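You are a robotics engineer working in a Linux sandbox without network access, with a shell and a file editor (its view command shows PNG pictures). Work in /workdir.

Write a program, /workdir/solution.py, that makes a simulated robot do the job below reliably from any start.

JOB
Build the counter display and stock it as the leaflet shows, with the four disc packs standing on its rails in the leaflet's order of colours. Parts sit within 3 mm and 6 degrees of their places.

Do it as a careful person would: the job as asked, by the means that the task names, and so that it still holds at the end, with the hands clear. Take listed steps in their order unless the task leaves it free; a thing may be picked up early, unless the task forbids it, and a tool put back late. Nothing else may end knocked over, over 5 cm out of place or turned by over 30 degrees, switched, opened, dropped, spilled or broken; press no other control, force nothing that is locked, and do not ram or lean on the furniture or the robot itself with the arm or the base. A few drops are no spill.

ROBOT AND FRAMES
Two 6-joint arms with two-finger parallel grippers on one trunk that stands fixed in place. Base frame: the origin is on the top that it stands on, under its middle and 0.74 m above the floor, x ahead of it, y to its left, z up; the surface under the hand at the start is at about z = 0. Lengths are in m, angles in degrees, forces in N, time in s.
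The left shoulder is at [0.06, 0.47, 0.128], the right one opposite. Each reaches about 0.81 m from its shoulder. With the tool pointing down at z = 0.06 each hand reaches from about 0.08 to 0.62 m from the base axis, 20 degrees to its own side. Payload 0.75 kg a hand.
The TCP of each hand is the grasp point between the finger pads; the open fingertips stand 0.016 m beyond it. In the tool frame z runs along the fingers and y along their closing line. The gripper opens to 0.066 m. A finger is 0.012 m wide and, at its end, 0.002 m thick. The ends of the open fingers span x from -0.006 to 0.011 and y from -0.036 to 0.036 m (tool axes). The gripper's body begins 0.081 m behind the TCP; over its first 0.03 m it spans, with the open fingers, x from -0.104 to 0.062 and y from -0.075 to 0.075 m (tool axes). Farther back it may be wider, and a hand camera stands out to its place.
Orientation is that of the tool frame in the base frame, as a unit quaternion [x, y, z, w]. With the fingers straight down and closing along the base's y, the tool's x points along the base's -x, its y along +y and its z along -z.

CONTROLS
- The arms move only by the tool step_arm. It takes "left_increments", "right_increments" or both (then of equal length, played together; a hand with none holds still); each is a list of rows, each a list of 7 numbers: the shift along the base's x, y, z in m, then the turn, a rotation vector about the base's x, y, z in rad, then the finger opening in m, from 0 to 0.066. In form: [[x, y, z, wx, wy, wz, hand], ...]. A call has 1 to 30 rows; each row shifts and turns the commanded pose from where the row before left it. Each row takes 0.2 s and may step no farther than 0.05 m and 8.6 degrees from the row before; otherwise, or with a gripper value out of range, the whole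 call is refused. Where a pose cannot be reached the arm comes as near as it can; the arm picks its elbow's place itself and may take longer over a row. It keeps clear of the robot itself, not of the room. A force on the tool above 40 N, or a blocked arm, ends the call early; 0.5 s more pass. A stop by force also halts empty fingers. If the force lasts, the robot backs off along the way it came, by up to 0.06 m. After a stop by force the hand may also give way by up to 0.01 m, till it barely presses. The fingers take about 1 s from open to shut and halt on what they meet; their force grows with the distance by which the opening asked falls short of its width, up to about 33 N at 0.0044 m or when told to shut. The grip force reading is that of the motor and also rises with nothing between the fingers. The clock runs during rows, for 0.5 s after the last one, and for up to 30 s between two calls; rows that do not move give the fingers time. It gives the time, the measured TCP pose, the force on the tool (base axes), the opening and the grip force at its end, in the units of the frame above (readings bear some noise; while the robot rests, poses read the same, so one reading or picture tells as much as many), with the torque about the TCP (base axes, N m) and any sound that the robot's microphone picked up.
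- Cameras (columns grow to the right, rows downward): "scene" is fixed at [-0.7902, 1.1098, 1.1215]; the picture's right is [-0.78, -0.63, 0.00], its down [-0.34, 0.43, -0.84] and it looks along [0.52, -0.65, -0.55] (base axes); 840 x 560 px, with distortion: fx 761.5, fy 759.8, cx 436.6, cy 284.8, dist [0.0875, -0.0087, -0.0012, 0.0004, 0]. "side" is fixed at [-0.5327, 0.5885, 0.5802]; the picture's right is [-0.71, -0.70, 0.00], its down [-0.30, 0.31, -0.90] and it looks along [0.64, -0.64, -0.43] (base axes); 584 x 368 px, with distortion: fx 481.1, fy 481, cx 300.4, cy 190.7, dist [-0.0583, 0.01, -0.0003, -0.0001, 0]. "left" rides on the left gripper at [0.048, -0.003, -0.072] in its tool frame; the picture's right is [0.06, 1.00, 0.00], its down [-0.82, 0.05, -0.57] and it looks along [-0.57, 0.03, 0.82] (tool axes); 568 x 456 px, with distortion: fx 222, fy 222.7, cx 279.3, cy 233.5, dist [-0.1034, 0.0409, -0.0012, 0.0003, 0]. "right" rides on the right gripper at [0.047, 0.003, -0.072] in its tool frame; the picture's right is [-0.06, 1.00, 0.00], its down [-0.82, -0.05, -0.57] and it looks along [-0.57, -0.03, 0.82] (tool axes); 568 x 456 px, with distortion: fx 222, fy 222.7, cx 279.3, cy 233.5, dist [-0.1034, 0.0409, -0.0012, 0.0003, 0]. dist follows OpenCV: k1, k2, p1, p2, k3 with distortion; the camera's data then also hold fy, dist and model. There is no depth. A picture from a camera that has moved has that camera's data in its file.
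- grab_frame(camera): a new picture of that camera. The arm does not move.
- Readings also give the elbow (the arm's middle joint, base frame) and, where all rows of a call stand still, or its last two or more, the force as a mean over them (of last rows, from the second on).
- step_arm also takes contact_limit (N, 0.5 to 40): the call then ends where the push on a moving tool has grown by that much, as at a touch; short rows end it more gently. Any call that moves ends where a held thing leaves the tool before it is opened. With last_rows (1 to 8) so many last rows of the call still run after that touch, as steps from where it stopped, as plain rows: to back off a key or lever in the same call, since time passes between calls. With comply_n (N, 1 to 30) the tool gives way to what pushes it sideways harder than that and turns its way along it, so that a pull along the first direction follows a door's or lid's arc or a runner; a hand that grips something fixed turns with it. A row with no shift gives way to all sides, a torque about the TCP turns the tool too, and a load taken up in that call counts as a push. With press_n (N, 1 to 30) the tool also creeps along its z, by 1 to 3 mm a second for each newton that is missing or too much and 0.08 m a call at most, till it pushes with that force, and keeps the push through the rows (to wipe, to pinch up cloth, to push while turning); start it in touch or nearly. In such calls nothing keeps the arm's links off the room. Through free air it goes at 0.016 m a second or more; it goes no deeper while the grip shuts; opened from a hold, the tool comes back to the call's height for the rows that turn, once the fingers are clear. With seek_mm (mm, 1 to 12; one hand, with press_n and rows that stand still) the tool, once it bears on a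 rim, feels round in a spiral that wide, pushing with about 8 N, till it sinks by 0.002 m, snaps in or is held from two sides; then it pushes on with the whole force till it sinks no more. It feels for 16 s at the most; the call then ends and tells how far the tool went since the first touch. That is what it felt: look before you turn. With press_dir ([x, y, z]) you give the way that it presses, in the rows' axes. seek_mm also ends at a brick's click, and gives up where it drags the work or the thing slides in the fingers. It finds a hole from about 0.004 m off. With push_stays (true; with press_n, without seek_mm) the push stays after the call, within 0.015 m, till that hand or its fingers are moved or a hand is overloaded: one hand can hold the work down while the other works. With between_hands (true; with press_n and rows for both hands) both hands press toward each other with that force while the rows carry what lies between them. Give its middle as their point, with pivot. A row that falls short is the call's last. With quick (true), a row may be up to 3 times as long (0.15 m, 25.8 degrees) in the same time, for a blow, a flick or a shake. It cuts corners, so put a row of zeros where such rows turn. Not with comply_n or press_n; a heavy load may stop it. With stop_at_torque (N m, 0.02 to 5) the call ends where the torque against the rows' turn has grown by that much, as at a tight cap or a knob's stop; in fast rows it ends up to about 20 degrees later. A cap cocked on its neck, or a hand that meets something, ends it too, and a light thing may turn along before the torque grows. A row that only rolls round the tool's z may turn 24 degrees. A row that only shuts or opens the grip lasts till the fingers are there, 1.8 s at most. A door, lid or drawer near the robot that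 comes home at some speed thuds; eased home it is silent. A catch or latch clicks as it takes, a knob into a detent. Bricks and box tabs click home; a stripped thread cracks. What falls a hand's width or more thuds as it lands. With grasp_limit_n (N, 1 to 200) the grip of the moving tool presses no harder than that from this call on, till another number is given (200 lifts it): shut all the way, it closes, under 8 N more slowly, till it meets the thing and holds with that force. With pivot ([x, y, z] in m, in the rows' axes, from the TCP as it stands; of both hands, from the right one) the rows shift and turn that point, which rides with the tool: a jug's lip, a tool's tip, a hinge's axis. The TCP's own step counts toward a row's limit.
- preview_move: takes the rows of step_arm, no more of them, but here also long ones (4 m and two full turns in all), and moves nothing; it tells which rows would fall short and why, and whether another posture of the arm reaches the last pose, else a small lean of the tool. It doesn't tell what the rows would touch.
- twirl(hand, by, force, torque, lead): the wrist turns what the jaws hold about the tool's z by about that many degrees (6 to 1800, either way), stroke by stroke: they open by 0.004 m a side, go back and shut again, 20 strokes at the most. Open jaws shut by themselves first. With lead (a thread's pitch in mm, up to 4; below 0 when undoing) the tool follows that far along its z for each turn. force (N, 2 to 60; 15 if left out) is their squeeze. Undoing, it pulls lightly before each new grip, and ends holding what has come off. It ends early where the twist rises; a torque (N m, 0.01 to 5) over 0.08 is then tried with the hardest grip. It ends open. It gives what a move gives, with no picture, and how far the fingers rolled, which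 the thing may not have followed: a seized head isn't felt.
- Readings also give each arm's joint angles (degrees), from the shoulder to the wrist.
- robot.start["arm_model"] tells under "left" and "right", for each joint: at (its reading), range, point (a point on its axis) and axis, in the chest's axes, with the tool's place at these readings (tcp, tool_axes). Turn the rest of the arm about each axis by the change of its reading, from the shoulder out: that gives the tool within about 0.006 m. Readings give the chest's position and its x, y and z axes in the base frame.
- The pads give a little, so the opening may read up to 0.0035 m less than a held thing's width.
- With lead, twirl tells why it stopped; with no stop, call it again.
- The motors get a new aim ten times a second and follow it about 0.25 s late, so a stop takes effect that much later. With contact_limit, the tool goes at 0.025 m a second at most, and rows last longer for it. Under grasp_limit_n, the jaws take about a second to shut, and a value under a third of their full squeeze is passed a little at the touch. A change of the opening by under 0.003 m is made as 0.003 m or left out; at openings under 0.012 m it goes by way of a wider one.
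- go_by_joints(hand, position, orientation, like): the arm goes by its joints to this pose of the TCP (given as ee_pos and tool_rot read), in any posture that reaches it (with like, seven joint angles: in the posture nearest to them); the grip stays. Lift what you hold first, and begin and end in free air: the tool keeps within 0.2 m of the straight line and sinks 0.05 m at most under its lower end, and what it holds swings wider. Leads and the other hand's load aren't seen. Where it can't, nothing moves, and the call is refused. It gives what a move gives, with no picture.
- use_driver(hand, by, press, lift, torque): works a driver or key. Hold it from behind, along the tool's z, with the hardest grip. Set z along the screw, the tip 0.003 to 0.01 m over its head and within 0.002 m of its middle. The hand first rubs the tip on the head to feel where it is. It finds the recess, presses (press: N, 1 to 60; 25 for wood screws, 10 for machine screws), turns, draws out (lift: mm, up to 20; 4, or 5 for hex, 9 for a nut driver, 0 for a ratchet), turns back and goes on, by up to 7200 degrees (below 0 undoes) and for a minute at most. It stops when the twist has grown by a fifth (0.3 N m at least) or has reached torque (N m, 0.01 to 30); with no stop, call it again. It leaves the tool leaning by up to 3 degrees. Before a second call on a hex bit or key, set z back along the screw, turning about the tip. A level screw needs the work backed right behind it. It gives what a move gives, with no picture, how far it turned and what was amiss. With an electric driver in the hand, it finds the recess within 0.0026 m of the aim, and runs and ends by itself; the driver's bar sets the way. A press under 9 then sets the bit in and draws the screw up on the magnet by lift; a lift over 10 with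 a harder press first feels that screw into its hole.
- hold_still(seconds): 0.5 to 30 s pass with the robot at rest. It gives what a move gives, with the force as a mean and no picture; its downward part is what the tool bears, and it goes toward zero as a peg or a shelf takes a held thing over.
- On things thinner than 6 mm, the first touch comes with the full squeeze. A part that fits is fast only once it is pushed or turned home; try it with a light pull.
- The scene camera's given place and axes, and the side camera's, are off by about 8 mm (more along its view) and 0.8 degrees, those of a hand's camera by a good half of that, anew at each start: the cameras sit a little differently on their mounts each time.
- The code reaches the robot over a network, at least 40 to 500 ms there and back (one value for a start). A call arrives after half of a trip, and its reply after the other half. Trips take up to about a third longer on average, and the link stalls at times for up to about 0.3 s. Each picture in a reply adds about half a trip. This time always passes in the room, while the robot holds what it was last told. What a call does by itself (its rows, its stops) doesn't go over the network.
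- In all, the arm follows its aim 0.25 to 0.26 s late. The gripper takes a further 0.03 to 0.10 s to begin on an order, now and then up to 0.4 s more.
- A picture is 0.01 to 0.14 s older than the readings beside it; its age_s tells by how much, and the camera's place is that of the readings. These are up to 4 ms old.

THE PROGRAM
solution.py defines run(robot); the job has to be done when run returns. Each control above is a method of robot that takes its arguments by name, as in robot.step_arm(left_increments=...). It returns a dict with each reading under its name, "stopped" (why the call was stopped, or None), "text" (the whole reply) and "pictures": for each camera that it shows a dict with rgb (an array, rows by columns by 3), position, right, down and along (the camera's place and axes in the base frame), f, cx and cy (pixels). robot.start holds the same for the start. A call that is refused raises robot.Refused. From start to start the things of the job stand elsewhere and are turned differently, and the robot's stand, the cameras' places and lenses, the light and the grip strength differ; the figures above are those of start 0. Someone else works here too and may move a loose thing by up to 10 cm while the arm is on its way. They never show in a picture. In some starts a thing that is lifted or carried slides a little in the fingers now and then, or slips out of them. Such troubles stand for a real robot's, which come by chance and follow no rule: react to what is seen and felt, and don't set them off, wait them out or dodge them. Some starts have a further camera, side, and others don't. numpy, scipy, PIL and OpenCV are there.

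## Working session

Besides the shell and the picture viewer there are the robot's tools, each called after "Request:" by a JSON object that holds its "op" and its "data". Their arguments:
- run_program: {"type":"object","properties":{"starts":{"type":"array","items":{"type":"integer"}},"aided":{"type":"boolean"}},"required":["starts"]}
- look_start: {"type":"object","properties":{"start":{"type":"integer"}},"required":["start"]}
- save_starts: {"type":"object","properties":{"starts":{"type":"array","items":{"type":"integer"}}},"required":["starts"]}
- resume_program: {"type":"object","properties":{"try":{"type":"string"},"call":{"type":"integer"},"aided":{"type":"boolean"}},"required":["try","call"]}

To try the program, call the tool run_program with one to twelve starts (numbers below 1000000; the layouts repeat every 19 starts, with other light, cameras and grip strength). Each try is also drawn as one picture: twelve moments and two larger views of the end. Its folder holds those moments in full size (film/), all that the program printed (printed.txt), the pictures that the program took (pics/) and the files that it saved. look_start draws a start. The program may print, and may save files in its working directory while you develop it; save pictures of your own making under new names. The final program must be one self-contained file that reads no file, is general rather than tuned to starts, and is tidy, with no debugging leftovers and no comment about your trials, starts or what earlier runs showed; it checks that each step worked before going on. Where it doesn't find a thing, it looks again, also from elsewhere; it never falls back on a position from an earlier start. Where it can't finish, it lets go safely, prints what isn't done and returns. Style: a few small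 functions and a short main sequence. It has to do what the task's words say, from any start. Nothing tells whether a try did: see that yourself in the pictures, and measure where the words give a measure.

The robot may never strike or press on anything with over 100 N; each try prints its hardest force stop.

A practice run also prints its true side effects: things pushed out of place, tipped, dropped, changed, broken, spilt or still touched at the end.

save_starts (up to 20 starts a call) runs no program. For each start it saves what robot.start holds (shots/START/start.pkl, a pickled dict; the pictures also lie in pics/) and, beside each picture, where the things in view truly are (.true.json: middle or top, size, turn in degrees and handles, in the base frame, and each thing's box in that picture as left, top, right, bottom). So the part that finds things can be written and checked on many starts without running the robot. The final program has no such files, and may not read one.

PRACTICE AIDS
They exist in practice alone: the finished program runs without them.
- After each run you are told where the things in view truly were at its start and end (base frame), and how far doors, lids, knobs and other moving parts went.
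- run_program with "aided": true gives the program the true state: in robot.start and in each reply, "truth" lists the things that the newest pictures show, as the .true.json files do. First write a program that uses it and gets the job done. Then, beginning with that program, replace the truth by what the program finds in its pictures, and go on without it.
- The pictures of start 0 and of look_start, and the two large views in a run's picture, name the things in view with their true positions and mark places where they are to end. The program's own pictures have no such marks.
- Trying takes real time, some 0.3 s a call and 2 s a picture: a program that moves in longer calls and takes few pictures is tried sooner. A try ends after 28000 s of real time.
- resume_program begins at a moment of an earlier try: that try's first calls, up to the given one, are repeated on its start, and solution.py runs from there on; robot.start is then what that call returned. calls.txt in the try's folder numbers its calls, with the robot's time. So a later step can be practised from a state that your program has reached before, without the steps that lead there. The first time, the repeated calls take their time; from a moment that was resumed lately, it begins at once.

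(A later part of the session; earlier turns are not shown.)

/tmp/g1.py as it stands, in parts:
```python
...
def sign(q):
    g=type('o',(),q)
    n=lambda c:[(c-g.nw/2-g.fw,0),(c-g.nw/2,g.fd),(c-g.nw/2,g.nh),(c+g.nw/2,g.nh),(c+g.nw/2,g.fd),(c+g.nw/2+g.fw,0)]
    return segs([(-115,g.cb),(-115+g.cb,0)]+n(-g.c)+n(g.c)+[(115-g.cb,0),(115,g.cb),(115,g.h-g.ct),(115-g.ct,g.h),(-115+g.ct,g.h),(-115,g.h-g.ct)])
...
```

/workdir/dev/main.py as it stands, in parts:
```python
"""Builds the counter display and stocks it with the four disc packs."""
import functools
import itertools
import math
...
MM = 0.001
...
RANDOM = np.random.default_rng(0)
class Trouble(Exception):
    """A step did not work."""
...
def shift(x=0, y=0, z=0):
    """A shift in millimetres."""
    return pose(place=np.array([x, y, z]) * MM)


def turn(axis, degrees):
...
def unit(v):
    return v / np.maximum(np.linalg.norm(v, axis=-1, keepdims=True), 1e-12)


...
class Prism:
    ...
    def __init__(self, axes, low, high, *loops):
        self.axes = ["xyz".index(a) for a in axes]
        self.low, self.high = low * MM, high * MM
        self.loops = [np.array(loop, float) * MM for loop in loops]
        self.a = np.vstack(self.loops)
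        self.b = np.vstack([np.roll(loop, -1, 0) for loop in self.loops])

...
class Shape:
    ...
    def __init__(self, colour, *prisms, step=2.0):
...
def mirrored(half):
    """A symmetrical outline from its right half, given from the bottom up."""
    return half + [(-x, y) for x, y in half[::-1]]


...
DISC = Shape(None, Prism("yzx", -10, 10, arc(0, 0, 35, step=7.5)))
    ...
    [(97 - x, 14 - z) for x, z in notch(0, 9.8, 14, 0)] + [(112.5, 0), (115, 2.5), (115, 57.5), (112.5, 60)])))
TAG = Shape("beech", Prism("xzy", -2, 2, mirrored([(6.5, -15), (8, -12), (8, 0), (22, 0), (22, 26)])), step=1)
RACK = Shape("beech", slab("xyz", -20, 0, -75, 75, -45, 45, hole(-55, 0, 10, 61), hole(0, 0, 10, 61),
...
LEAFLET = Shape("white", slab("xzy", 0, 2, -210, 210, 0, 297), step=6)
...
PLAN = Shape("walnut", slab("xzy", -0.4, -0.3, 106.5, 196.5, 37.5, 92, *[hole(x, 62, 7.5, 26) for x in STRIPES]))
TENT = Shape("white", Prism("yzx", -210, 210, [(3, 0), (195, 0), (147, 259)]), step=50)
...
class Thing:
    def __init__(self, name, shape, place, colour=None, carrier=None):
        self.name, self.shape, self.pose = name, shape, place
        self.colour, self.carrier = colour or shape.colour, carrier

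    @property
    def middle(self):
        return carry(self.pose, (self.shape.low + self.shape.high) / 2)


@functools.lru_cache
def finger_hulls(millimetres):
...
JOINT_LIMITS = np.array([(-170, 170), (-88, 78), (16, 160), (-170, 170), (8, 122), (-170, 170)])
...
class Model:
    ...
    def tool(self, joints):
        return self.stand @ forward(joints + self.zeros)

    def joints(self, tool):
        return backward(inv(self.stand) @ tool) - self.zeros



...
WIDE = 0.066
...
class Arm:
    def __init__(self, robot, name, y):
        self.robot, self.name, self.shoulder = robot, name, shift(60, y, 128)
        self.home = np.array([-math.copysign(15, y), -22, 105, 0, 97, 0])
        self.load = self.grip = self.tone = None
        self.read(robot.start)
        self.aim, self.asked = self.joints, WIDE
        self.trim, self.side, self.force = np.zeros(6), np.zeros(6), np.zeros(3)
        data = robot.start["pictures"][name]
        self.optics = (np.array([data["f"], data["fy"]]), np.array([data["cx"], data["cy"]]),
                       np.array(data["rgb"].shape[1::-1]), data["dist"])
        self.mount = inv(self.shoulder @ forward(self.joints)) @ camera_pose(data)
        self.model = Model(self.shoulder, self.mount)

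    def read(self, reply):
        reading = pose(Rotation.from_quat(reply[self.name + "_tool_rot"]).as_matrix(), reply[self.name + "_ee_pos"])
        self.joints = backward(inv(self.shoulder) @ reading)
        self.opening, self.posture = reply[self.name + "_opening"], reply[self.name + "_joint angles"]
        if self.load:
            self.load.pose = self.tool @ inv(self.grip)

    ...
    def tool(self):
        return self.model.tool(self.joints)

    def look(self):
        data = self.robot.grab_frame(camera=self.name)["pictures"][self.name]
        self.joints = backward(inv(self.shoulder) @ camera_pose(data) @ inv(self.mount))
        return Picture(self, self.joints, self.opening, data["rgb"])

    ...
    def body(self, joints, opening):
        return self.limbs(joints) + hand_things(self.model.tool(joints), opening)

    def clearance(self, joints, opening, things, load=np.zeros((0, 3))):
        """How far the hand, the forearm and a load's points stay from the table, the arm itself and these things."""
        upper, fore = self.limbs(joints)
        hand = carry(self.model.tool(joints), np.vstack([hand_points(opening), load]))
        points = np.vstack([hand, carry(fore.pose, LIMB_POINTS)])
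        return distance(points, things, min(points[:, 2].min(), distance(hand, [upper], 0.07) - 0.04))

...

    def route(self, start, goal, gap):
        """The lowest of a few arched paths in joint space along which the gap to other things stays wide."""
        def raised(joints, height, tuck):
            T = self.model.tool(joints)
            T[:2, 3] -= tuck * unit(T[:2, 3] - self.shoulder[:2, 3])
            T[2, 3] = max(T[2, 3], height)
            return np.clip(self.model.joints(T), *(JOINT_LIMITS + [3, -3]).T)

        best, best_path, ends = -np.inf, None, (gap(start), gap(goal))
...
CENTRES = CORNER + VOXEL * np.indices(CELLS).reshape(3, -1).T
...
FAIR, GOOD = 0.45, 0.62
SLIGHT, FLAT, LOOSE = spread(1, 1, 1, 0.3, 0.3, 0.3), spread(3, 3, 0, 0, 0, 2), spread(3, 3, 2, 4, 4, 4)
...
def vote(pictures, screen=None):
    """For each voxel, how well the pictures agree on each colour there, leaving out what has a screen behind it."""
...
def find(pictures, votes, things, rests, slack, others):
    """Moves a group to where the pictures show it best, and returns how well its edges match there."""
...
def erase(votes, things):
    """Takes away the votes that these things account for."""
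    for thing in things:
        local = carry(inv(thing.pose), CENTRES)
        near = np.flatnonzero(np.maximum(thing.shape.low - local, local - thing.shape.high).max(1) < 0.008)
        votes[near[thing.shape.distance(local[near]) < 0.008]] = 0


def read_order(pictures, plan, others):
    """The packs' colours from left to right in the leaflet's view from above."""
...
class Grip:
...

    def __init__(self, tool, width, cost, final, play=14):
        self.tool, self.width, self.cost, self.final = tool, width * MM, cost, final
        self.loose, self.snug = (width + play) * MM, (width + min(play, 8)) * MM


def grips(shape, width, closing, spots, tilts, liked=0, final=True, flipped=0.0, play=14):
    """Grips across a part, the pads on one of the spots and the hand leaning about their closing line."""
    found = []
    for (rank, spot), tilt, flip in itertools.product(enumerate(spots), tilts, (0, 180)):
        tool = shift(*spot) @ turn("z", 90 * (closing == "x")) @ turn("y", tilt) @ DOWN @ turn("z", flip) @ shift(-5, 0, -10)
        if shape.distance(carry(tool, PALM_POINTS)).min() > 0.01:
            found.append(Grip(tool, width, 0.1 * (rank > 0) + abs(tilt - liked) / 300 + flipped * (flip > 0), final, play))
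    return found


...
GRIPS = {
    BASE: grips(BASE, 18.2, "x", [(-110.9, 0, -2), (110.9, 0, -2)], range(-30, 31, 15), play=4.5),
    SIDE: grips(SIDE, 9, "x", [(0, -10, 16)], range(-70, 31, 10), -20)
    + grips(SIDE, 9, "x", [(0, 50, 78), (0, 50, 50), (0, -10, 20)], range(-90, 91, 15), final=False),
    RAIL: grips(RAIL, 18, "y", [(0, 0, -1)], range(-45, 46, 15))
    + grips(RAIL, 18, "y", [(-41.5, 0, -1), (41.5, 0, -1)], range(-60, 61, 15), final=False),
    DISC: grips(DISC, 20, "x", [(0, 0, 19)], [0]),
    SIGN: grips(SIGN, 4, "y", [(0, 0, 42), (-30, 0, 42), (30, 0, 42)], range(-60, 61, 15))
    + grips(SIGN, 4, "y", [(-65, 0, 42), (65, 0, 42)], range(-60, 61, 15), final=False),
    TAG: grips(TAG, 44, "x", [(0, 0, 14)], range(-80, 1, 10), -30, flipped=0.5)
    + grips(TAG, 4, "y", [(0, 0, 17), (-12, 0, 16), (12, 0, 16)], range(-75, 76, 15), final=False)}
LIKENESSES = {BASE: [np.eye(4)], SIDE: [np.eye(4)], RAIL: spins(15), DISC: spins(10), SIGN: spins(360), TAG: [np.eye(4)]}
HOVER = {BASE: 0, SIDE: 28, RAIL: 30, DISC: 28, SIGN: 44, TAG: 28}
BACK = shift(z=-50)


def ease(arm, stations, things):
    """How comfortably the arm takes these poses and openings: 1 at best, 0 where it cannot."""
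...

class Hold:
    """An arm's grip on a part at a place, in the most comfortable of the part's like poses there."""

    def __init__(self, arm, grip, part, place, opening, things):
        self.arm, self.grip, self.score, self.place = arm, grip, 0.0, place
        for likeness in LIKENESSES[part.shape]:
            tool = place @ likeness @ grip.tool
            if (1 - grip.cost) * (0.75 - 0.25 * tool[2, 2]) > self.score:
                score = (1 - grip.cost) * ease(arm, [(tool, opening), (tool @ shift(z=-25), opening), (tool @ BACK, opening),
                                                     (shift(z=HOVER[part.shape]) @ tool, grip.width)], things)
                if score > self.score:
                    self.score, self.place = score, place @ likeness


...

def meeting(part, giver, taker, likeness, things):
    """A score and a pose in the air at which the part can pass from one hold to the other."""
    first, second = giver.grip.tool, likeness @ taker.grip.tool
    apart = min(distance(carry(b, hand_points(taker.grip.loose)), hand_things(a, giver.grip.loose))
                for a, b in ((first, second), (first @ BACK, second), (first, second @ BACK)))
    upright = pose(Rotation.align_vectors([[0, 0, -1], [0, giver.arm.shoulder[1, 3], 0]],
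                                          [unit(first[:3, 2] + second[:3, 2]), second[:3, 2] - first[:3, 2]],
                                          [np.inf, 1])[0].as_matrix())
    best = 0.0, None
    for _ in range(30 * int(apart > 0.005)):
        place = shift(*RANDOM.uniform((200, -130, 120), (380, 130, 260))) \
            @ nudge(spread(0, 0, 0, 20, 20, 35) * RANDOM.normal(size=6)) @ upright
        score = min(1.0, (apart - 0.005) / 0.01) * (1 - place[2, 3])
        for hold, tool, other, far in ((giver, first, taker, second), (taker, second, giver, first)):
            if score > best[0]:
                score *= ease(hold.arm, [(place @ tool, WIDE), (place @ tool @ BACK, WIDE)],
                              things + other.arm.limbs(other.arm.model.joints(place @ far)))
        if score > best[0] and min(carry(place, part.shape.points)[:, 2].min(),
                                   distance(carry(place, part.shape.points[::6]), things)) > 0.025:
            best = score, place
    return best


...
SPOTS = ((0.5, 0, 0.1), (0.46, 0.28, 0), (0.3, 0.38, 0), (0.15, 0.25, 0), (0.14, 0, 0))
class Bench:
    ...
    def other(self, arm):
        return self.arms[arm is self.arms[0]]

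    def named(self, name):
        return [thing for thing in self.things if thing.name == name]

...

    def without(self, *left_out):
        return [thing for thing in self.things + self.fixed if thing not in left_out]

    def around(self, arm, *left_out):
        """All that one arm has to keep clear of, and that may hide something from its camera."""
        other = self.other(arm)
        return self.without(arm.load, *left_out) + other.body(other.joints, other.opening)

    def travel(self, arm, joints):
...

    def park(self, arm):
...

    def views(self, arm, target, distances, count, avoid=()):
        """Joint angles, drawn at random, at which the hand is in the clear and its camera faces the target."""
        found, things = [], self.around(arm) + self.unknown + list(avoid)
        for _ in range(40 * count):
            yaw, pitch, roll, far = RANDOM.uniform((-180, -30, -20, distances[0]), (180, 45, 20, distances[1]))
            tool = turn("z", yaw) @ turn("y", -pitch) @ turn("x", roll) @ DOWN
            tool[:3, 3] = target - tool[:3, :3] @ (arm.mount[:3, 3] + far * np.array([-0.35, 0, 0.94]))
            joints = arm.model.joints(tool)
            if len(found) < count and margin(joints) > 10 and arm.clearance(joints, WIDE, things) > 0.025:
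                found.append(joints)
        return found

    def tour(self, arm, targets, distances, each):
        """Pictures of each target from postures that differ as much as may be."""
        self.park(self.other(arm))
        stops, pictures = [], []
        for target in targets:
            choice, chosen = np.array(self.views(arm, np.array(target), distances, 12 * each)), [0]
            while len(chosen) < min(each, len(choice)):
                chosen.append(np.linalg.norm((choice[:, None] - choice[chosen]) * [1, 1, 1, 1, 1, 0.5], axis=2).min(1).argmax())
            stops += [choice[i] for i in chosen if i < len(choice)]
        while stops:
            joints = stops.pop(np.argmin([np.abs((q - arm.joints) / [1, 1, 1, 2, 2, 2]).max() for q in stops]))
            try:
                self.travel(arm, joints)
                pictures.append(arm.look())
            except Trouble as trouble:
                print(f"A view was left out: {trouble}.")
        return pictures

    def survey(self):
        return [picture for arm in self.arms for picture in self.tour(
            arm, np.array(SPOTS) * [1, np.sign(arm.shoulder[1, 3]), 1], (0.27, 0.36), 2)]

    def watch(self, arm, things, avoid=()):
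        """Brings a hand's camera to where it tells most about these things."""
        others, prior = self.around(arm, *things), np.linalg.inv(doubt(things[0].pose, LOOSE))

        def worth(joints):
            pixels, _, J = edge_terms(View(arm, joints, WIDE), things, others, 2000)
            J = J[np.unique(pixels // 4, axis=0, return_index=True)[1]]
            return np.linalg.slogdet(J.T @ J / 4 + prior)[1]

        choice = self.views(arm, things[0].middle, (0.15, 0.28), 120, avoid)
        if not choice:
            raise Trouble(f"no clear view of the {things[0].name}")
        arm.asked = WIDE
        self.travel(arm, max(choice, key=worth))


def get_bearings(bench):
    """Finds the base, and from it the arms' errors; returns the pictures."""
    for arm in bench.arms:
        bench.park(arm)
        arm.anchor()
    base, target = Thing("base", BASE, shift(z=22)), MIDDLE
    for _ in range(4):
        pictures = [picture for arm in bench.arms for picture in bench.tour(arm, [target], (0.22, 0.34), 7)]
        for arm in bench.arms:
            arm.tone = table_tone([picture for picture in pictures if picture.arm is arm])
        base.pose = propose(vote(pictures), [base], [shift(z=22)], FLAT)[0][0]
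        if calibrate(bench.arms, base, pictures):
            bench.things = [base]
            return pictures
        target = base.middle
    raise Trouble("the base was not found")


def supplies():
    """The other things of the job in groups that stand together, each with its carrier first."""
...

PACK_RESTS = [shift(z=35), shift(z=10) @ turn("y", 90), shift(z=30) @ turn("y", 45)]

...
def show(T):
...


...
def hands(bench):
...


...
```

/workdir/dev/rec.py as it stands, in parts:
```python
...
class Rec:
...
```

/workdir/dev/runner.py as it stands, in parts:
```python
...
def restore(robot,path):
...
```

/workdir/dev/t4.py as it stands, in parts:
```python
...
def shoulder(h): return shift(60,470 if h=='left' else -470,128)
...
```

Request:
{"op": "resume_program", "data": {"try": "020_start44", "call": 501}}

```text
start 44: the program ran to its end; ended at 1170 s after 34 calls; force stops 0; side effects: none; picture: runs/023_start44/film.png
truly, at the start (base frame, m): display base middle [0.411, -0.016, 0.011], turned 98.0 degrees; display side middle [0.396, 0.262, 0.069], turned -85.0 degrees; display side middle [0.401, 0.207, 0.069], turned -85.0 degrees; price tag middle [0.401, 0.155, 0.025], turned -85.0 degrees; header sign middle [0.262, 0.244, 0.035], turned -97.0 degrees; beaded rail middle [0.279, -0.35, 0.019], turned -80.0 degrees; beaded rail middle [0.33, -0.341, 0.019], turned -80.0 degrees; disc pack middle [0.412, -0.518, 0.035], turned -6.0 degrees; disc pack middle [0.221, -0.147, 0.035], turned 15.0 degrees; disc pack middle [0.539, -0.376, 0.035], turned -21.0 degrees; disc pack middle [0.117, -0.284, 0.035], turned -57.0 degrees; parts rack middle [0.396, 0.207, 0.01], turned -85.0 degrees; pack rest middle [0.42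, -0.295, 0.007], turned -90.0 degrees; sign rest middle [0.262, 0.244, 0.008], turned -97.0 degrees; rail rest middle [0.304, -0.346, 0.011], turned -80.0 degrees; leaflet middle [0.621, -0.005, 0.133], turned -88.0 degrees
truly, at the end (base frame, m): display base middle [0.388, -0.005, 0.011], turned 170.0 degrees; display side middle [0.291, 0.005, 0.071], turned 170.0 degrees; display side middle [0.482, -0.029, 0.071], turned 170.0 degrees; price tag middle [0.398, 0.054, 0.027], turned 170.0 degrees; header sign middle [0.378, -0.056, 0.13], turned -10.0 degrees; beaded rail middle [0.385, -0.021, 0.042], turned 170.0 degrees; beaded rail middle [0.393, 0.027, 0.042], turned -10.0 degrees; disc pack middle [0.45, -0.008, 0.073], turned -10.0 degrees; disc pack middle [0.411, -0.001, 0.073], turned -10.0 degrees; disc pack middle [0.37, 0.007, 0.073], turned 170.0 degrees; disc pack middle [0.328, 0.014, 0.073], turned 170.0 degrees; rail rest middle [0.303, -0.346, 0.011], turned -80.0 degrees; sign rest middle [0.262, 0.244, 0.008], turned -97.0 degrees; pack rest middle [0.42, -0.295, 0.007], turned -90.0 degrees; parts rack middle [0.398, 0.211, 0.01], turned -84.0 degrees; clamp bar middle [0.265, -0.72, 0.016], turned -90.0 degrees
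0.742777863780281 False
grip 0.7055711124528162
    hover [ 0.6  1.3  4.9 11.7 -0.1  0. ]
    down [-1.2  1.4 -0.9 11.8  0.1 -0. ]
    drag [-2.9 -3.4 -2.3 11.3  0.7 -0.4]
    yaw [-3.5 -4.6 -3.7 10.9  0.6 -0.2]
    8 [-3.5 -5.2 -3.9  6.7  0.9  0.1]
    6 [-3.8 -0.9 -5.   5.7  0.7  0.5]
left 0.69 [-0.8 -0.2 -0.6 -1.2  0.5  0.1]
```

```bash
cd /workdir
cat solution.py; ls runs | tail -5; cat runs/023_start44/debug.txt
```

```text
import sys; sys.path.insert(0,'/workdir/dev')
from x_tag import *
def run(robot):
    for run,call in (('020_start52',413),('020_start44',501),('019_start40',335),('019_start42',356),('019_start38',356),('019_start41',409),('019_start43',366)):
        if os.getcwd().endswith(run[3:]): tag_test(robot,run,call,1)
020_start52
020_start57
021_start52
022_start52
023_start44
tag   0.74 left 1.00 tilt 0 elbow 75 left 0.74 tilt 10 elbow 61  6 6
0.742777863780281 False
   pick tag 0.74 0.95 [-2.1  2.5  0.4  1.4  0.2 -0.2]
      at [-1.7  2.1 -2.5 -0.1 -0.4  0.3]
      shut [-1.3  1.7 -1.8  0.1 -0.4  0.3] 0.0027
      display 0.64 [ 0.6 -0.1  0.4  0.2  0.1 -0.2]
         camera 0.47 [-1.  -0.4  0.5  0.2 -0.  -0. ]
         camera 0.73 [-0.   0.1  0.3  0.   0.  -0. ]
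      grip 1 0.71 [ 2.1 -0.2 -8.2 -0.6  2.7  0.1]
grip 0.7055711124528162
    hover [ 0.6  1.3  4.9 11.7 -0.1  0. ]
    down [-1.2  1.4 -0.9 11.8  0.1 -0. ]
    drag [-2.9 -3.4 -2.3 11.3  0.7 -0.4]
    yaw [-3.5 -4.6 -3.7 10.9  0.6 -0.2]
    8 [-3.5 -5.2 -3.9  6.7  0.9  0.1]
    6 [-3.8 -0.9 -5.   5.7  0.7  0.5]
      opened [ 0.7 -0.  -0.1 -0.1  0.4  0. ]
      back [  0.3  -1.1 -48.5   0.2  -0.2  -0.7]
      display 0.66 [ 0.3  0.2  0.3  0.   0.  -0. ]
         camera 0.57 [-1.4 -0.6  0.5  0.2  0.1  0.1]
         camera 0.74 [-0.1  0.1  0.4 -0.   0.  -0. ]
left 0.69 [-0.8 -0.2 -0.6 -1.2  0.5  0.1]
```

Request:
{"op": "resume_program", "data": {"try": "019_start40", "call": 335}}

```text
start 40: the program crashed; ended at 918 s after 31 calls; force stops 0; side effects: none; picture: runs/024_start40/film.png
truly, at the start (base frame, m): display base middle [0.308, 0.02, 0.011], turned -90.0 degrees; display side middle [0.388, 0.349, 0.069], turned -112.0 degrees; display side middle [0.367, 0.298, 0.069], turned -112.0 degrees; price tag middle [0.343, 0.252, 0.025], turned -112.0 degrees; header sign middle [0.156, 0.218, 0.035], turned -88.0 degrees; beaded rail middle [0.146, -0.258, 0.019], turned -72.0 degrees; beaded rail middle [0.195, -0.243, 0.019], turned -72.0 degrees; disc pack middle [0.168, -0.042, 0.035], turned 126.0 degrees; disc pack middle [0.412, 0.006, 0.035], turned -13.0 degrees; disc pack middle [0.501, -0.388, 0.035], turned 21.0 degrees; disc pack middle [0.37, -0.154, 0.041], turned 60.0 degrees; pack rest middle [0.375, -0.241, 0.007], turned -87.0 degrees; leaflet middle [0.56, 0.058, 0.133], turned -91.0 degrees; parts rack middle [0.363, 0.3, 0.01], turned -112.0 degrees; rail rest middle [0.17, -0.251, 0.011], turned -72.0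 degrees; sign rest middle [0.156, 0.218, 0.008], turned -88.0 degrees
truly, at the end (base frame, m): display base middle [0.307, 0.021, 0.011], turned -90.0 degrees; display side middle [0.315, -0.075, 0.071], turned -90.0 degrees; display side middle [0.314, 0.119, 0.071], turned -90.0 degrees; price tag middle [0.247, 0.022, 0.027], turned -90.0 degrees; header sign middle [0.36, 0.022, 0.13], turned 90.0 degrees; beaded rail middle [0.324, 0.022, 0.042], turned -90.0 degrees; beaded rail middle [0.275, 0.022, 0.042], turned -90.0 degrees; disc pack middle [0.299, 0.084, 0.073], turned 90.0 degrees; disc pack middle [0.3, 0.043, 0.073], turned 90.0 degrees; disc pack middle [0.3, 0.002, 0.073], turned -90.0 degrees; disc pack middle [0.3, -0.04, 0.073], turned -90.0 degrees; rail rest middle [0.173, -0.25, 0.011], turned -73.0 degrees; pack rest middle [0.374, -0.241, 0.007], turned -87.0 degrees; sign rest middle [0.158, 0.218, 0.008], turned -88.0 degrees; leaflet middle [0.56, 0.058, 0.133], turned -91.0 degrees; parts rack middle [0.363, 0.303, 0.01], turned -111.0 degrees
0.739979914298761 False
grip 0.6073147390688747
    hover [ 1.2  2.4  4.6 12.  -0.4 -0.1]
    down [ 0.5  1.6  0.5 12.  -0.2  0.3]
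    drag [ 1.3 -0.9 -0.1 11.7 -0.4  0.4]
    yaw [ 0.7 -0.8 -1.9 11.4 -0.4  0.5]
    8 [ 0.5 -0.7 -3.8  7.3 -0.5  0.2]
    6 [ 0.7 -0.  -6.   5.8 -0.1 -0.2]
left 0.63 [-2.8 -0.8  2.8  0.2  7.5 -0. ]
```

Request:
{"op": "resume_program", "data": {"try": "019_start42", "call": 356}}

```text
start 42: the program crashed; ended at 926 s after 34 calls; force stops 0; side effects: none; picture: runs/025_start42/film.png
truly, at the start (base frame, m): display base middle [0.35, 0.019, 0.011], turned -101.0 degrees; display side middle [0.394, 0.35, 0.069], turned -88.0 degrees; display side middle [0.396, 0.295, 0.069], turned -88.0 degrees; price tag middle [0.393, 0.243, 0.025], turned -88.0 degrees; header sign middle [0.247, 0.332, 0.035], turned -125.0 degrees; beaded rail middle [0.162, -0.224, 0.019], turned -91.0 degrees; beaded rail middle [0.214, -0.225, 0.019], turned -91.0 degrees; disc pack middle [0.46, -0.367, 0.035], turned 92.0 degrees; disc pack middle [0.187, 0.125, 0.035], turned 45.0 degrees; disc pack middle [0.283, -0.432, 0.035], turned -101.0 degrees; disc pack middle [0.214, 0.024, 0.035], turned -24.0 degrees; leaflet middle [0.559, -0.019, 0.133], turned -89.0 degrees; pack rest middle [0.37, -0.245, 0.007], turned -90.0 degrees; parts rack middle [0.391, 0.294, 0.01], turned -88.0 degrees; sign rest middle [0.247, 0.332, 0.008], turned -125.0 degrees; rail rest middle [0.187, -0.225, 0.011], turned -91.0 degrees
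truly, at the end (base frame, m): display base middle [0.35, 0.021, 0.011], turned -101.0 degrees; display side middle [0.376, 0.115, 0.071], turned -101.0 degrees; display side middle [0.339, -0.075, 0.071], turned -101.0 degrees; price tag middle [0.249, 0.033, 0.002], turned -101.0 degrees; header sign middle [0.402, 0.012, 0.13], turned -101.0 degrees; beaded rail middle [0.319, 0.027, 0.042], turned -101.0 degrees; beaded rail middle [0.367, 0.018, 0.042], turned -101.0 degrees; disc pack middle [0.355, 0.083, 0.073], turned 79.0 degrees; disc pack middle [0.347, 0.042, 0.073], turned -101.0 degrees; disc pack middle [0.339, 0.002, 0.073], turned -101.0 degrees; disc pack middle [0.331, -0.039, 0.073], turned -101.0 degrees; rail rest middle [0.189, -0.225, 0.011], turned -92.0 degrees; pack rest middle [0.37, -0.245, 0.007], turned -90.0 degrees; leaflet middle [0.559, -0.019, 0.133], turned -89.0 degrees; parts rack middle [0.392, 0.293, 0.01], turned -88.0 degrees; sign rest middle [0.246, 0.332, 0.008], turned -125.0 degrees
0.7399945897575424 False
grip 0.7055970072708613
    hover [ 0.5  1.2  5.1 11.9  0.  -0.3]
    down [ 3.   2.8 -0.8 12.1 -0.4  0.5]
    drag [ 2.9 -0.4 -0.5 11.8 -0.8  0.5]
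    yaw [ 3.7 -3.9 -0.7 11.5 -0.8  0.4]
    8 [ 5.3 -7.4 -0.6  7.4 -1.3 -0.2]
    6 [ 6.2 -6.  -0.8  5.8 -0.9 -0.6]
left 0.25 [-3.  -1.9  1.5  4.7 -7.5 -3.7]
```

```bash
cd /workdir; tail -8 runs/024_start40/printed.txt; tail -5 runs/025_start42/printed.txt; cat runs/024_start40/debug.txt; cat > dev/t17.py <<'EOF'
from runner import *
import builtins
def load(run,call):
    class R: pass
    return restore(None,f'/workdir/runs/{run}/ck_{call}.pkl')
if __name__=='__main__':
    bench,order,i=load('020_start50',159)
    for arm in bench.arms: print(arm.name,arm.joints.round(),arm.tool[:3,3].round(3),arm.opening)
    arm=bench.arms[1]; things=bench.around(arm)
    for t in things:
        print(t.name,round(arm.clearance(arm.joints,arm.opening,[t]),3),round(arm.clearance(arm.home,arm.opening,[t]),3),end='; ')
    for s in np.linspace(0,1,21):
        q=arm.joints+(arm.home-arm.joints)*s
        print(s.round(2),arm.model.tool(q)[:3,3].round(3),sorted([(round(arm.clearance(q,arm.opening,[t]),3),t.name) for t in things])[:2])
EOF
cd dev; python t17.py
```

```text
grip 0.6073147390688747
    hover [ 1.2  2.4  4.6 12.  -0.4 -0.1]
    down [ 0.5  1.6  0.5 12.  -0.2  0.3]
    drag [ 1.3 -0.9 -0.1 11.7 -0.4  0.4]
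    yaw [ 0.7 -0.8 -1.9 11.4 -0.4  0.5]
    8 [ 0.5 -0.7 -3.8  7.3 -0.5  0.2]
    6 [ 0.7 -0.  -6.   5.8 -0.1 -0.2]
left 0.63 [-2.8 -0.8  2.8  0.2  7.5 -0. ]
    drag [ 2.9 -0.4 -0.5 11.8 -0.8  0.5]
    yaw [ 3.7 -3.9 -0.7 11.5 -0.8  0.4]
    8 [ 5.3 -7.4 -0.6  7.4 -1.3 -0.2]
    6 [ 6.2 -6.  -0.8  5.8 -0.9 -0.6]
left 0.25 [-3.  -1.9  1.5  4.7 -7.5 -3.7]
tag   0.74 left 1.00 tilt 0 elbow 103 left 0.74 tilt 10 elbow 72  6 10
0.739979914298761 False
   pick tag 0.76 0.85 [-2.9  0.7  0.6 -0.  -0.5  0.7]
      at [-0.9  0.3  0.4  0.2  0.1  0.1]
      shut [-1.  -0.1  1.1  0.3  0.1  0.2] 0.0031
      display 0.64 [ 1.2 -0.7  0.5  0.1  0.1  0.3]
         camera 0.57 [-0.4 -0.3  1.2  0.4  0.1  0. ]
         camera 0.73 [ 0.2 -0.1  0.5  0.2  0.2  0. ]
      grip 8 0.61 [-0.9 -0.1 -2.   0.1  0.5  0.4]
grip 0.6073147390688747
    hover [ 1.2  2.4  4.6 12.  -0.4 -0.1]
    down [ 0.5  1.6  0.5 12.  -0.2  0.3]
    drag [ 1.3 -0.9 -0.1 11.7 -0.4  0.4]
    yaw [ 0.7 -0.8 -1.9 11.4 -0.4  0.5]
    8 [ 0.5 -0.7 -3.8  7.3 -0.5  0.2]
    6 [ 0.7 -0.  -6.   5.8 -0.1 -0.2]
      opened [ 0.7  0.  -0.2  0.   0.2  0. ]
      back [ -0.4  -1.1 -48.4   0.1   0.2   0.6]
      display 0.67 [ 0.2 -0.   0.3  0.1  0.1  0. ]
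         camera 0.66 [-1.1 -0.4  1.6  0.2  0.1  0. ]
         camera 0.74 [-0.1  0.1  0.3  0.1  0.1 -0. ]
left 0.63 [-2.8 -0.8  2.8  0.2  7.5 -0. ]
Traceback (most recent call last):

  File "<frozen runpy>", line 203, in _run_module_as_main

  File "<frozen runpy>", line 88, in _run_code


  File "solution.py", line 5, in run
    if os.getcwd().endswith(run[3:]): tag_test(robot,run,call,1)
                                      ~~~~~~~~^^^^^^^^^^^^^^^^^^

  File "/workdir/dev/x_tag.py", line 35, in tag_test
    for arm in bench.arms: bench.park(arm)
                           ~~~~~~~~~~^^^^^

  File "/workdir/dev/main.py", line 1009, in park
    self.travel(arm, arm.home)
    ~~~~~~~~~~~^^^^^^^^^^^^^^^

  File "/workdir/dev/main.py", line 1004, in travel
    arm.follow(arm.route(arm.joints, joints, lambda q: arm.clearance(q, max(arm.opening, arm.asked), things, load)),
               ~~~~~~~~~^^^^^^^^^^^^^^^^^^^^^^^^^^^^^^^^^^^^^^^^^^^^^^^^^^^^^^^^^^^^^^^^^^^^^^^^^^^^^^^^^^^^^^^^^^^

  File "/workdir/dev/main.py", line 609, in route
    raise Trouble(f"no clear way for the {self.name} arm")

main.Trouble: no clear way for the left arm

left [-57.  48.  31.   1.  86.  67.] [ 0.381 -0.003  0.192] 0.0659
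right [  62.   25.  114. -135.   27.  149.] [ 0.344 -0.07   0.079] 0.0169
base 0.03 0.03; plan 0.03 0.03; leaflet 0.03 0.03; rack 0.03 0.03; side 0.03 0.03; side 0.009 0.03; tag 0.03 0.03; sign rest 0.03 0.03; sign 0.03 0.03; rail rest 0.03 0.03; rail 0.03 0.03; rail 0.03 0.03; pack rest 0.03 0.03; pack 0.03 0.03; pack 0.03 0.03; pack 0.03 0.03; pack 0.03 0.03; mast 0.03 0.03; wall 0.03 0.03; stand 0.03 0.03; stand 0.03 0.03; tent 0.03 0.03; arm 0.03 0.03; arm 0.03 0.03; hand 0.03 0.03; hand 0.03 0.03; hand 0.03 0.03; 0.0 [ 0.344 -0.07   0.079] [(np.float64(0.009), 'side'), (0.03, 'arm')]
0.05 [ 0.372 -0.089  0.105] [(0.03, 'arm'), (0.03, 'arm')]
0.1 [ 0.398 -0.114  0.13 ] [(np.float64(0.024), 'hand'), (0.03, 'arm')]
0.15 [ 0.42  -0.143  0.152] [(0.03, 'arm'), (0.03, 'arm')]
0.2 [ 0.437 -0.176  0.171] [(0.03, 'arm'), (0.03, 'arm')]
0.25 [ 0.449 -0.21   0.188] [(0.03, 'arm'), (0.03, 'arm')]
0.3 [ 0.456 -0.245  0.201] [(0.03, 'arm'), (0.03, 'arm')]
0.35 [ 0.458 -0.28   0.211] [(0.03, 'arm'), (0.03, 'arm')]
0.4 [ 0.456 -0.314  0.218] [(0.03, 'arm'), (0.03, 'arm')]
0.45 [ 0.448 -0.345  0.223] [(0.03, 'arm'), (0.03, 'arm')]
0.5 [ 0.437 -0.373  0.225] [(0.03, 'arm'), (0.03, 'arm')]
0.55 [ 0.422 -0.396  0.226] [(0.03, 'arm'), (0.03, 'arm')]
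0.6 [ 0.405 -0.415  0.226] [(0.03, 'arm'), (0.03, 'arm')]
0.65 [ 0.386 -0.43   0.225] [(0.03, 'arm'), (0.03, 'arm')]
0.7 [ 0.365 -0.439  0.224] [(0.03, 'arm'), (0.03, 'arm')]
0.75 [ 0.344 -0.444  0.223] [(0.03, 'arm'), (0.03, 'arm')]
0.8 [ 0.323 -0.445  0.224] [(0.03, 'arm'), (0.03, 'arm')]
0.85 [ 0.302 -0.442  0.227] [(0.03, 'arm'), (0.03, 'arm')]
0.9 [ 0.281 -0.436  0.231] [(0.03, 'arm'), (0.03, 'arm')]
0.95 [ 0.261 -0.428  0.238] [(0.03, 'arm'), (0.03, 'arm')]
1.0 [ 0.241 -0.417  0.247] [(0.03, 'arm'), (0.03, 'arm')]
```

```bash
cd /workdir
ls runs/023_start44/my runs/024_start40/my runs/025_start42/my; python - <<'EOF'
import cv2,numpy as np,glob
ims=[]
for run,n in (('023_start44',4),('024_start40',4),('025_start42',4),('025_start42',6)):
    im=cv2.imread(glob.glob(f'/workdir/runs/{run}/my/{n:03d}_*')[0]); h,w=im.shape[:2]
    ims.append(np.hstack([im[200:560,200:660],im[200:560,w//2+200:w//2+660]]))
im=np.vstack([np.hstack(ims[:2]),np.hstack(ims[2:])]); im=(255*(im/255.)**0.7).astype(np.uint8)
cv2.imwrite('v/a.png',im)
EOF
```

```text
runs/023_start44/my:
001_rack.jpg
002_tag.jpg
003_base.jpg
004_tag.jpg
005_base.jpg
006_tag.jpg

runs/024_start40/my:
001_rack.jpg
002_tag.jpg
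003_base.jpg
004_tag.jpg
005_tag.jpg
006_tag.jpg
007_base.jpg
008_tag.jpg

runs/025_start42/my:
001_rack.jpg
002_tag.jpg
003_base.jpg
004_tag.jpg
005_base.jpg
006_tag.jpg
```

View /workdir/v/a.png

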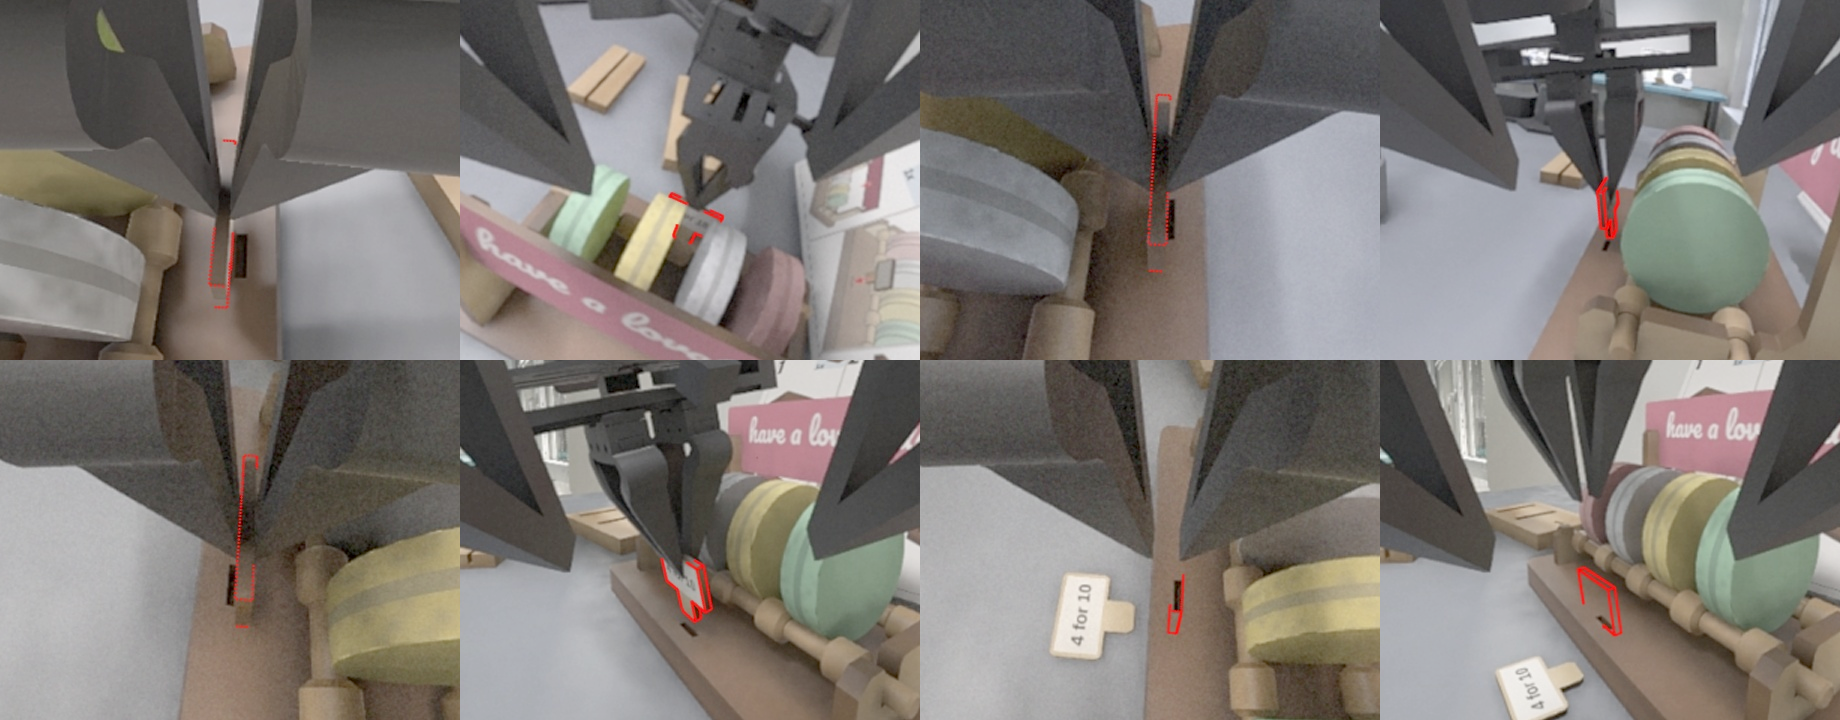

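```bash
cd /workdir; cp -r src /tmp/src_020; python - <<'EOF'
import re
def sub(path, old, new, count=1):
    s=open(path).read()
    assert s.count(old)>=1, (path, old[:60])
    open(path,'w').write(s.replace(old,new,count))

sub('src/a_geom.py','import functools\n','import collections\nimport contextlib\nimport functools\n')
sub('src/b_parts.py','mirrored([(6.5, -15), (8, -12), (8, 0), (22, 0), (22, 26)])), step=1)',
    'mirrored([(6.5, -15), (8, -12), (8, 0), (22, 0), (22, 24), (20, 26)])), step=1)')

# ---- arm
sub('src/e_arm.py','self.load = self.grip = self.tone = None','self.load = self.grip = self.chosen = self.tone = None')
s=open('src/e_arm.py').read()
i=s.index('    def route(')
s=s[:i]+'''    def arches(self, start, goal):
        """Paths in joint space: plain arches from low to high, then ever more crooked ones."""
        def raised(joints, height, tuck):
            T = self.model.tool(joints)
            T[:2, 3] -= tuck * unit(T[:2, 3] - self.shoulder[:2, 3])
            T[2, 3] = max(T[2, 3], height)
            return self.model.joints(T)

        for crook, tuck, height in itertools.product(range(16), (0, 0.06, 0.14), (0.15, 0.2, 0.25, 0.3)):
            vias = [raised(start, height, 0), raised(start, height, tuck), raised(goal, height, tuck), raised(goal, height, 0)]
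            vias += np.repeat(RANDOM.normal(size=(2, 6)), 2, 0) * crook * [1, 1, 1, 2, 2, 2]
            path = [start, *np.clip(vias, *(JOINT_LIMITS + [3, -3]).T), goal]
            yield [b for a, b in zip(path, path[1:]) if np.abs(b - a).max() > 0.01] or [goal]

    def route(self, start, goal, gap):
        """The first path along which the gap to other things stays wide, or else the one where it stays widest."""
        best, best_path, ends = -0.6, None, (gap(start), gap(goal))
        for path in self.arches(start, goal):
            steps = np.vstack([np.linspace(a, b, int(np.abs((b - a) / [2, 2, 3, 6, 6, 8]).max()) + 2)[1:]
                               for a, b in zip([start] + path, path)])
            places = np.array([self.model.tool(joints)[:3, 3] for joints in (start, *steps)])
            wanted = np.minimum(*[end + 0.15 * np.linalg.norm(places[1:] - places[i], axis=1)
                                  for i, end in zip((0, -1), ends)]).clip(None, 0.025)
            spare = 0
            for i in RANDOM.permutation(len(steps)):
                spare = min(spare, (gap(steps[i]) - wanted[i]) / (abs(wanted[i]) + 0.005))
                if spare < best:
                    break
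            if spare > best:
                best, best_path = spare, path
            if best > -0.12:
                break
        if not best_path:
            raise Trouble(f"no clear way for the {self.name} arm")
        return best_path
'''
open('src/e_arm.py','w').write(s)

# ---- plan
sub('src/h_plan.py','''    TAG: grips(TAG, 44, "x", [(0, 0, 14)], range(-80, 1, 10), -30, flipped=0.5)
    + grips(TAG, 4, "y", [(0, 0, 17), (-12, 0, 16), (12, 0, 16)], range(-75, 76, 15), final=False)}''',
'''    TAG: grips(TAG, 4, "y", [(0, 0, 18)], range(-20, 21, 10), play=10, spare=4)
    + grips(TAG, 44, "x", [(0, 0, 14)], range(-90, 91, 15), final=False)}''')
sub('src/h_plan.py','''    def __init__(self, tool, width, cost, final, play=14):
        self.tool, self.width, self.cost, self.final = tool, width * MM, cost, final
        self.loose, self.snug = (width + play) * MM, (width + min(play, 8)) * MM


def grips(shape, width, closing, spots, tilts, liked=0, final=True, flipped=0.0, play=14):''',
'''    def __init__(self, tool, width, cost, final, play, spare):
        self.tool, self.width, self.cost, self.final = tool, width * MM, cost, final
        self.loose, self.snug = (width + play) * MM, (width + min(play, spare)) * MM


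def grips(shape, width, closing, spots, tilts, liked=0, final=True, play=14, spare=8):''')
sub('src/h_plan.py','0.1 * (rank > 0) + abs(tilt - liked) / 300 + flipped * (flip > 0), final, play))','0.1 * (rank > 0) + abs(tilt - liked) / 300, final, play, spare))')
sub('src/h_plan.py','DISC: grips(DISC, 20, "x", [(0, 0, 19)], [0]),','DISC: grips(DISC, 20, "x", [(0, 0, 19)], [0], play=12),')
s=open('src/h_plan.py').read()
i=s.index('class Hold:'); j=s.index('def meeting(')
s=s[:i]+'''def best_hold(arm, grip, part, place, opening, things):
    """An arm's grip on a part at a place, in the most comfortable of the part's like poses there."""
    best = Hold(arm, grip, 0.0, place)
    for likeness in LIKENESSES[part.shape]:
        tool = place @ likeness @ grip.tool
        if (1 - grip.cost) * (0.75 - 0.25 * tool[2, 2]) > best.score:
            score = (1 - grip.cost) * ease(arm, [(tool, opening), (tool @ shift(z=-25), opening), (tool @ BACK, opening),
                                                 (shift(z=HOVER[part.shape]) @ tool, grip.width)], things)
            if score > best.score:
                best = Hold(arm, grip, score, place @ likeness)
    return best


def holds(arms, part, place, things, setting):
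    """All holds that can pick a part up from a place, or set it in there."""
    if setting and part.shape is TAG:
        place = place @ HALF_IN
    found = [best_hold(arm, grip, part, place, grip.snug if setting else grip.loose, things)
             for arm in arms for grip in GRIPS[part.shape] if grip.final or not setting]
    return [hold for hold in found if hold.score > 0]


'''+s[j:]
s=s.replace('BACK = shift(z=-50)\n','''BACK = shift(z=-50)
HALF_IN = shift(z=-4) @ turn("x", 9) @ shift(z=15)
Hold = collections.namedtuple("Hold", "arm grip score place")
''')
open('src/h_plan.py','w').write(s)

# ---- bench
sub('src/i_bench.py','''    def views(self, arm,''','''    def rest(self):
        """Parks both arms; one that the other has boxed in goes second."""
        for arm in self.arms:
            with contextlib.suppress(Trouble):
                self.park(arm)
        for arm in self.arms:
            self.park(arm)

    def views(self, arm,''')
s=open('src/i_bench.py').read()
s=s.replace('''        self.park(self.other(arm))
        stops, pictures = [], []
''','''        self.park(self.other(arm))
        stops, pictures, arm.asked = [], [], WIDE
''')
s=s.replace('''    def survey(self):
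        return [picture for arm in self.arms for picture in self.tour(
            arm, np.array(SPOTS) * [1, np.sign(arm.shoulder[1, 3]), 1], (0.27, 0.36), 2)]
''','''    def survey(self, spots=SPOTS):
        return [picture for arm in self.free for picture in self.tour(
            arm, np.array(spots) * [1, np.sign(arm.shoulder[1, 3]), 1], (0.27, 0.36), 2)]
''')
s=s.replace('''    def look(self):
''','''    @property
    def free(self):
        return [arm for arm in self.arms if not arm.load]

    def look(self):
''')
s=s.replace('''    def without(self, *left_out):''','''    def hands(self):
        return [thing for arm in self.arms for thing in arm.body(arm.joints, arm.opening)]

    def without(self, *left_out):''')
i=s.index('        choice = self.views(arm, things[0].middle'); j=s.index('def get_bearings')
s=s[:i]+'''        arm.asked, middle = WIDE, np.mean([thing.middle for thing in things], 0)
        for joints in sorted(self.views(arm, middle, (0.15, 0.28), 120, avoid), key=worth)[::-1][:3]:
            with contextlib.suppress(Trouble):
                return self.travel(arm, joints)


'''+s[j:]
i=s.index('PACK_RESTS = ')
s=s[:i]+'''def ways_to_lie(thing):
    """The heights and leans at which a thing may have come to rest, and how loosely these are meant."""
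    if thing.shape not in LYING:
        return [thing.pose], FLAT
    return [shift(z=floor) @ way for way in LYING[thing.shape] for floor in (0, 0, 0, 21)], LOOSE


def search(bench, pictures, missing):
    """Finds groups of things anywhere on the table, looking again from elsewhere for those that do not show."""
    for attempt in range(3):
        pictures, votes = pictures + (bench.survey() if attempt else []), None
        for group in list(missing):
            known = [thing for thing in bench.without(*sum(missing, [])) if thing.shape is not TENT]
            if votes is None:
                votes = vote(pictures, *[thing for thing in known if thing.shape is LEAFLET])
            erase(votes, known)
            if find(pictures, votes, group, *ways_to_lie(group[0]), known) > FAIR + 0.05:
                missing.remove(group)
                votes = None if group[0].shape is PLAN else votes
        if not missing:
            return pictures
    raise Trouble("not found: " + ", ".join(group[-1].name for group in missing))


def take_stock(bench, pictures):
    """Finds everything besides the base; returns the leaflet's order of colours."""
    pictures, groups = pictures + bench.survey(), supplies()
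    bench.things += sum(groups, [])
    pictures = search(bench, pictures, groups)
    bench.unknown, plan = [], bench.named("plan")[0]
    return read_order(pictures, plan, bench.without(*bench.group(plan)))
'''
open('src/i_bench.py','w').write(s)
EOF
grep -n "def erase" -A8 src/g_find.py; python - <<'EOF'
import sys,time; sys.path.insert(0,'/workdir/dev')
from main import *
v=np.zeros((len(CENTRES),7),np.float32); t=time.time(); erase(v,sum(supplies(),[])); print(time.time()-t)
EOF
```

```text
137:def erase(votes, things):
138-    """Takes away the votes that these things account for."""
139-    for thing in things:
140-        local = carry(inv(thing.pose), CENTRES)
141-        near = np.flatnonzero(np.maximum(thing.shape.low - local, local - thing.shape.high).max(1) < 0.008)
142-        votes[near[thing.shape.distance(local[near]) < 0.008]] = 0
143-
144-
145-def read_order(pictures, plan, others):
0.7226874828338623
```

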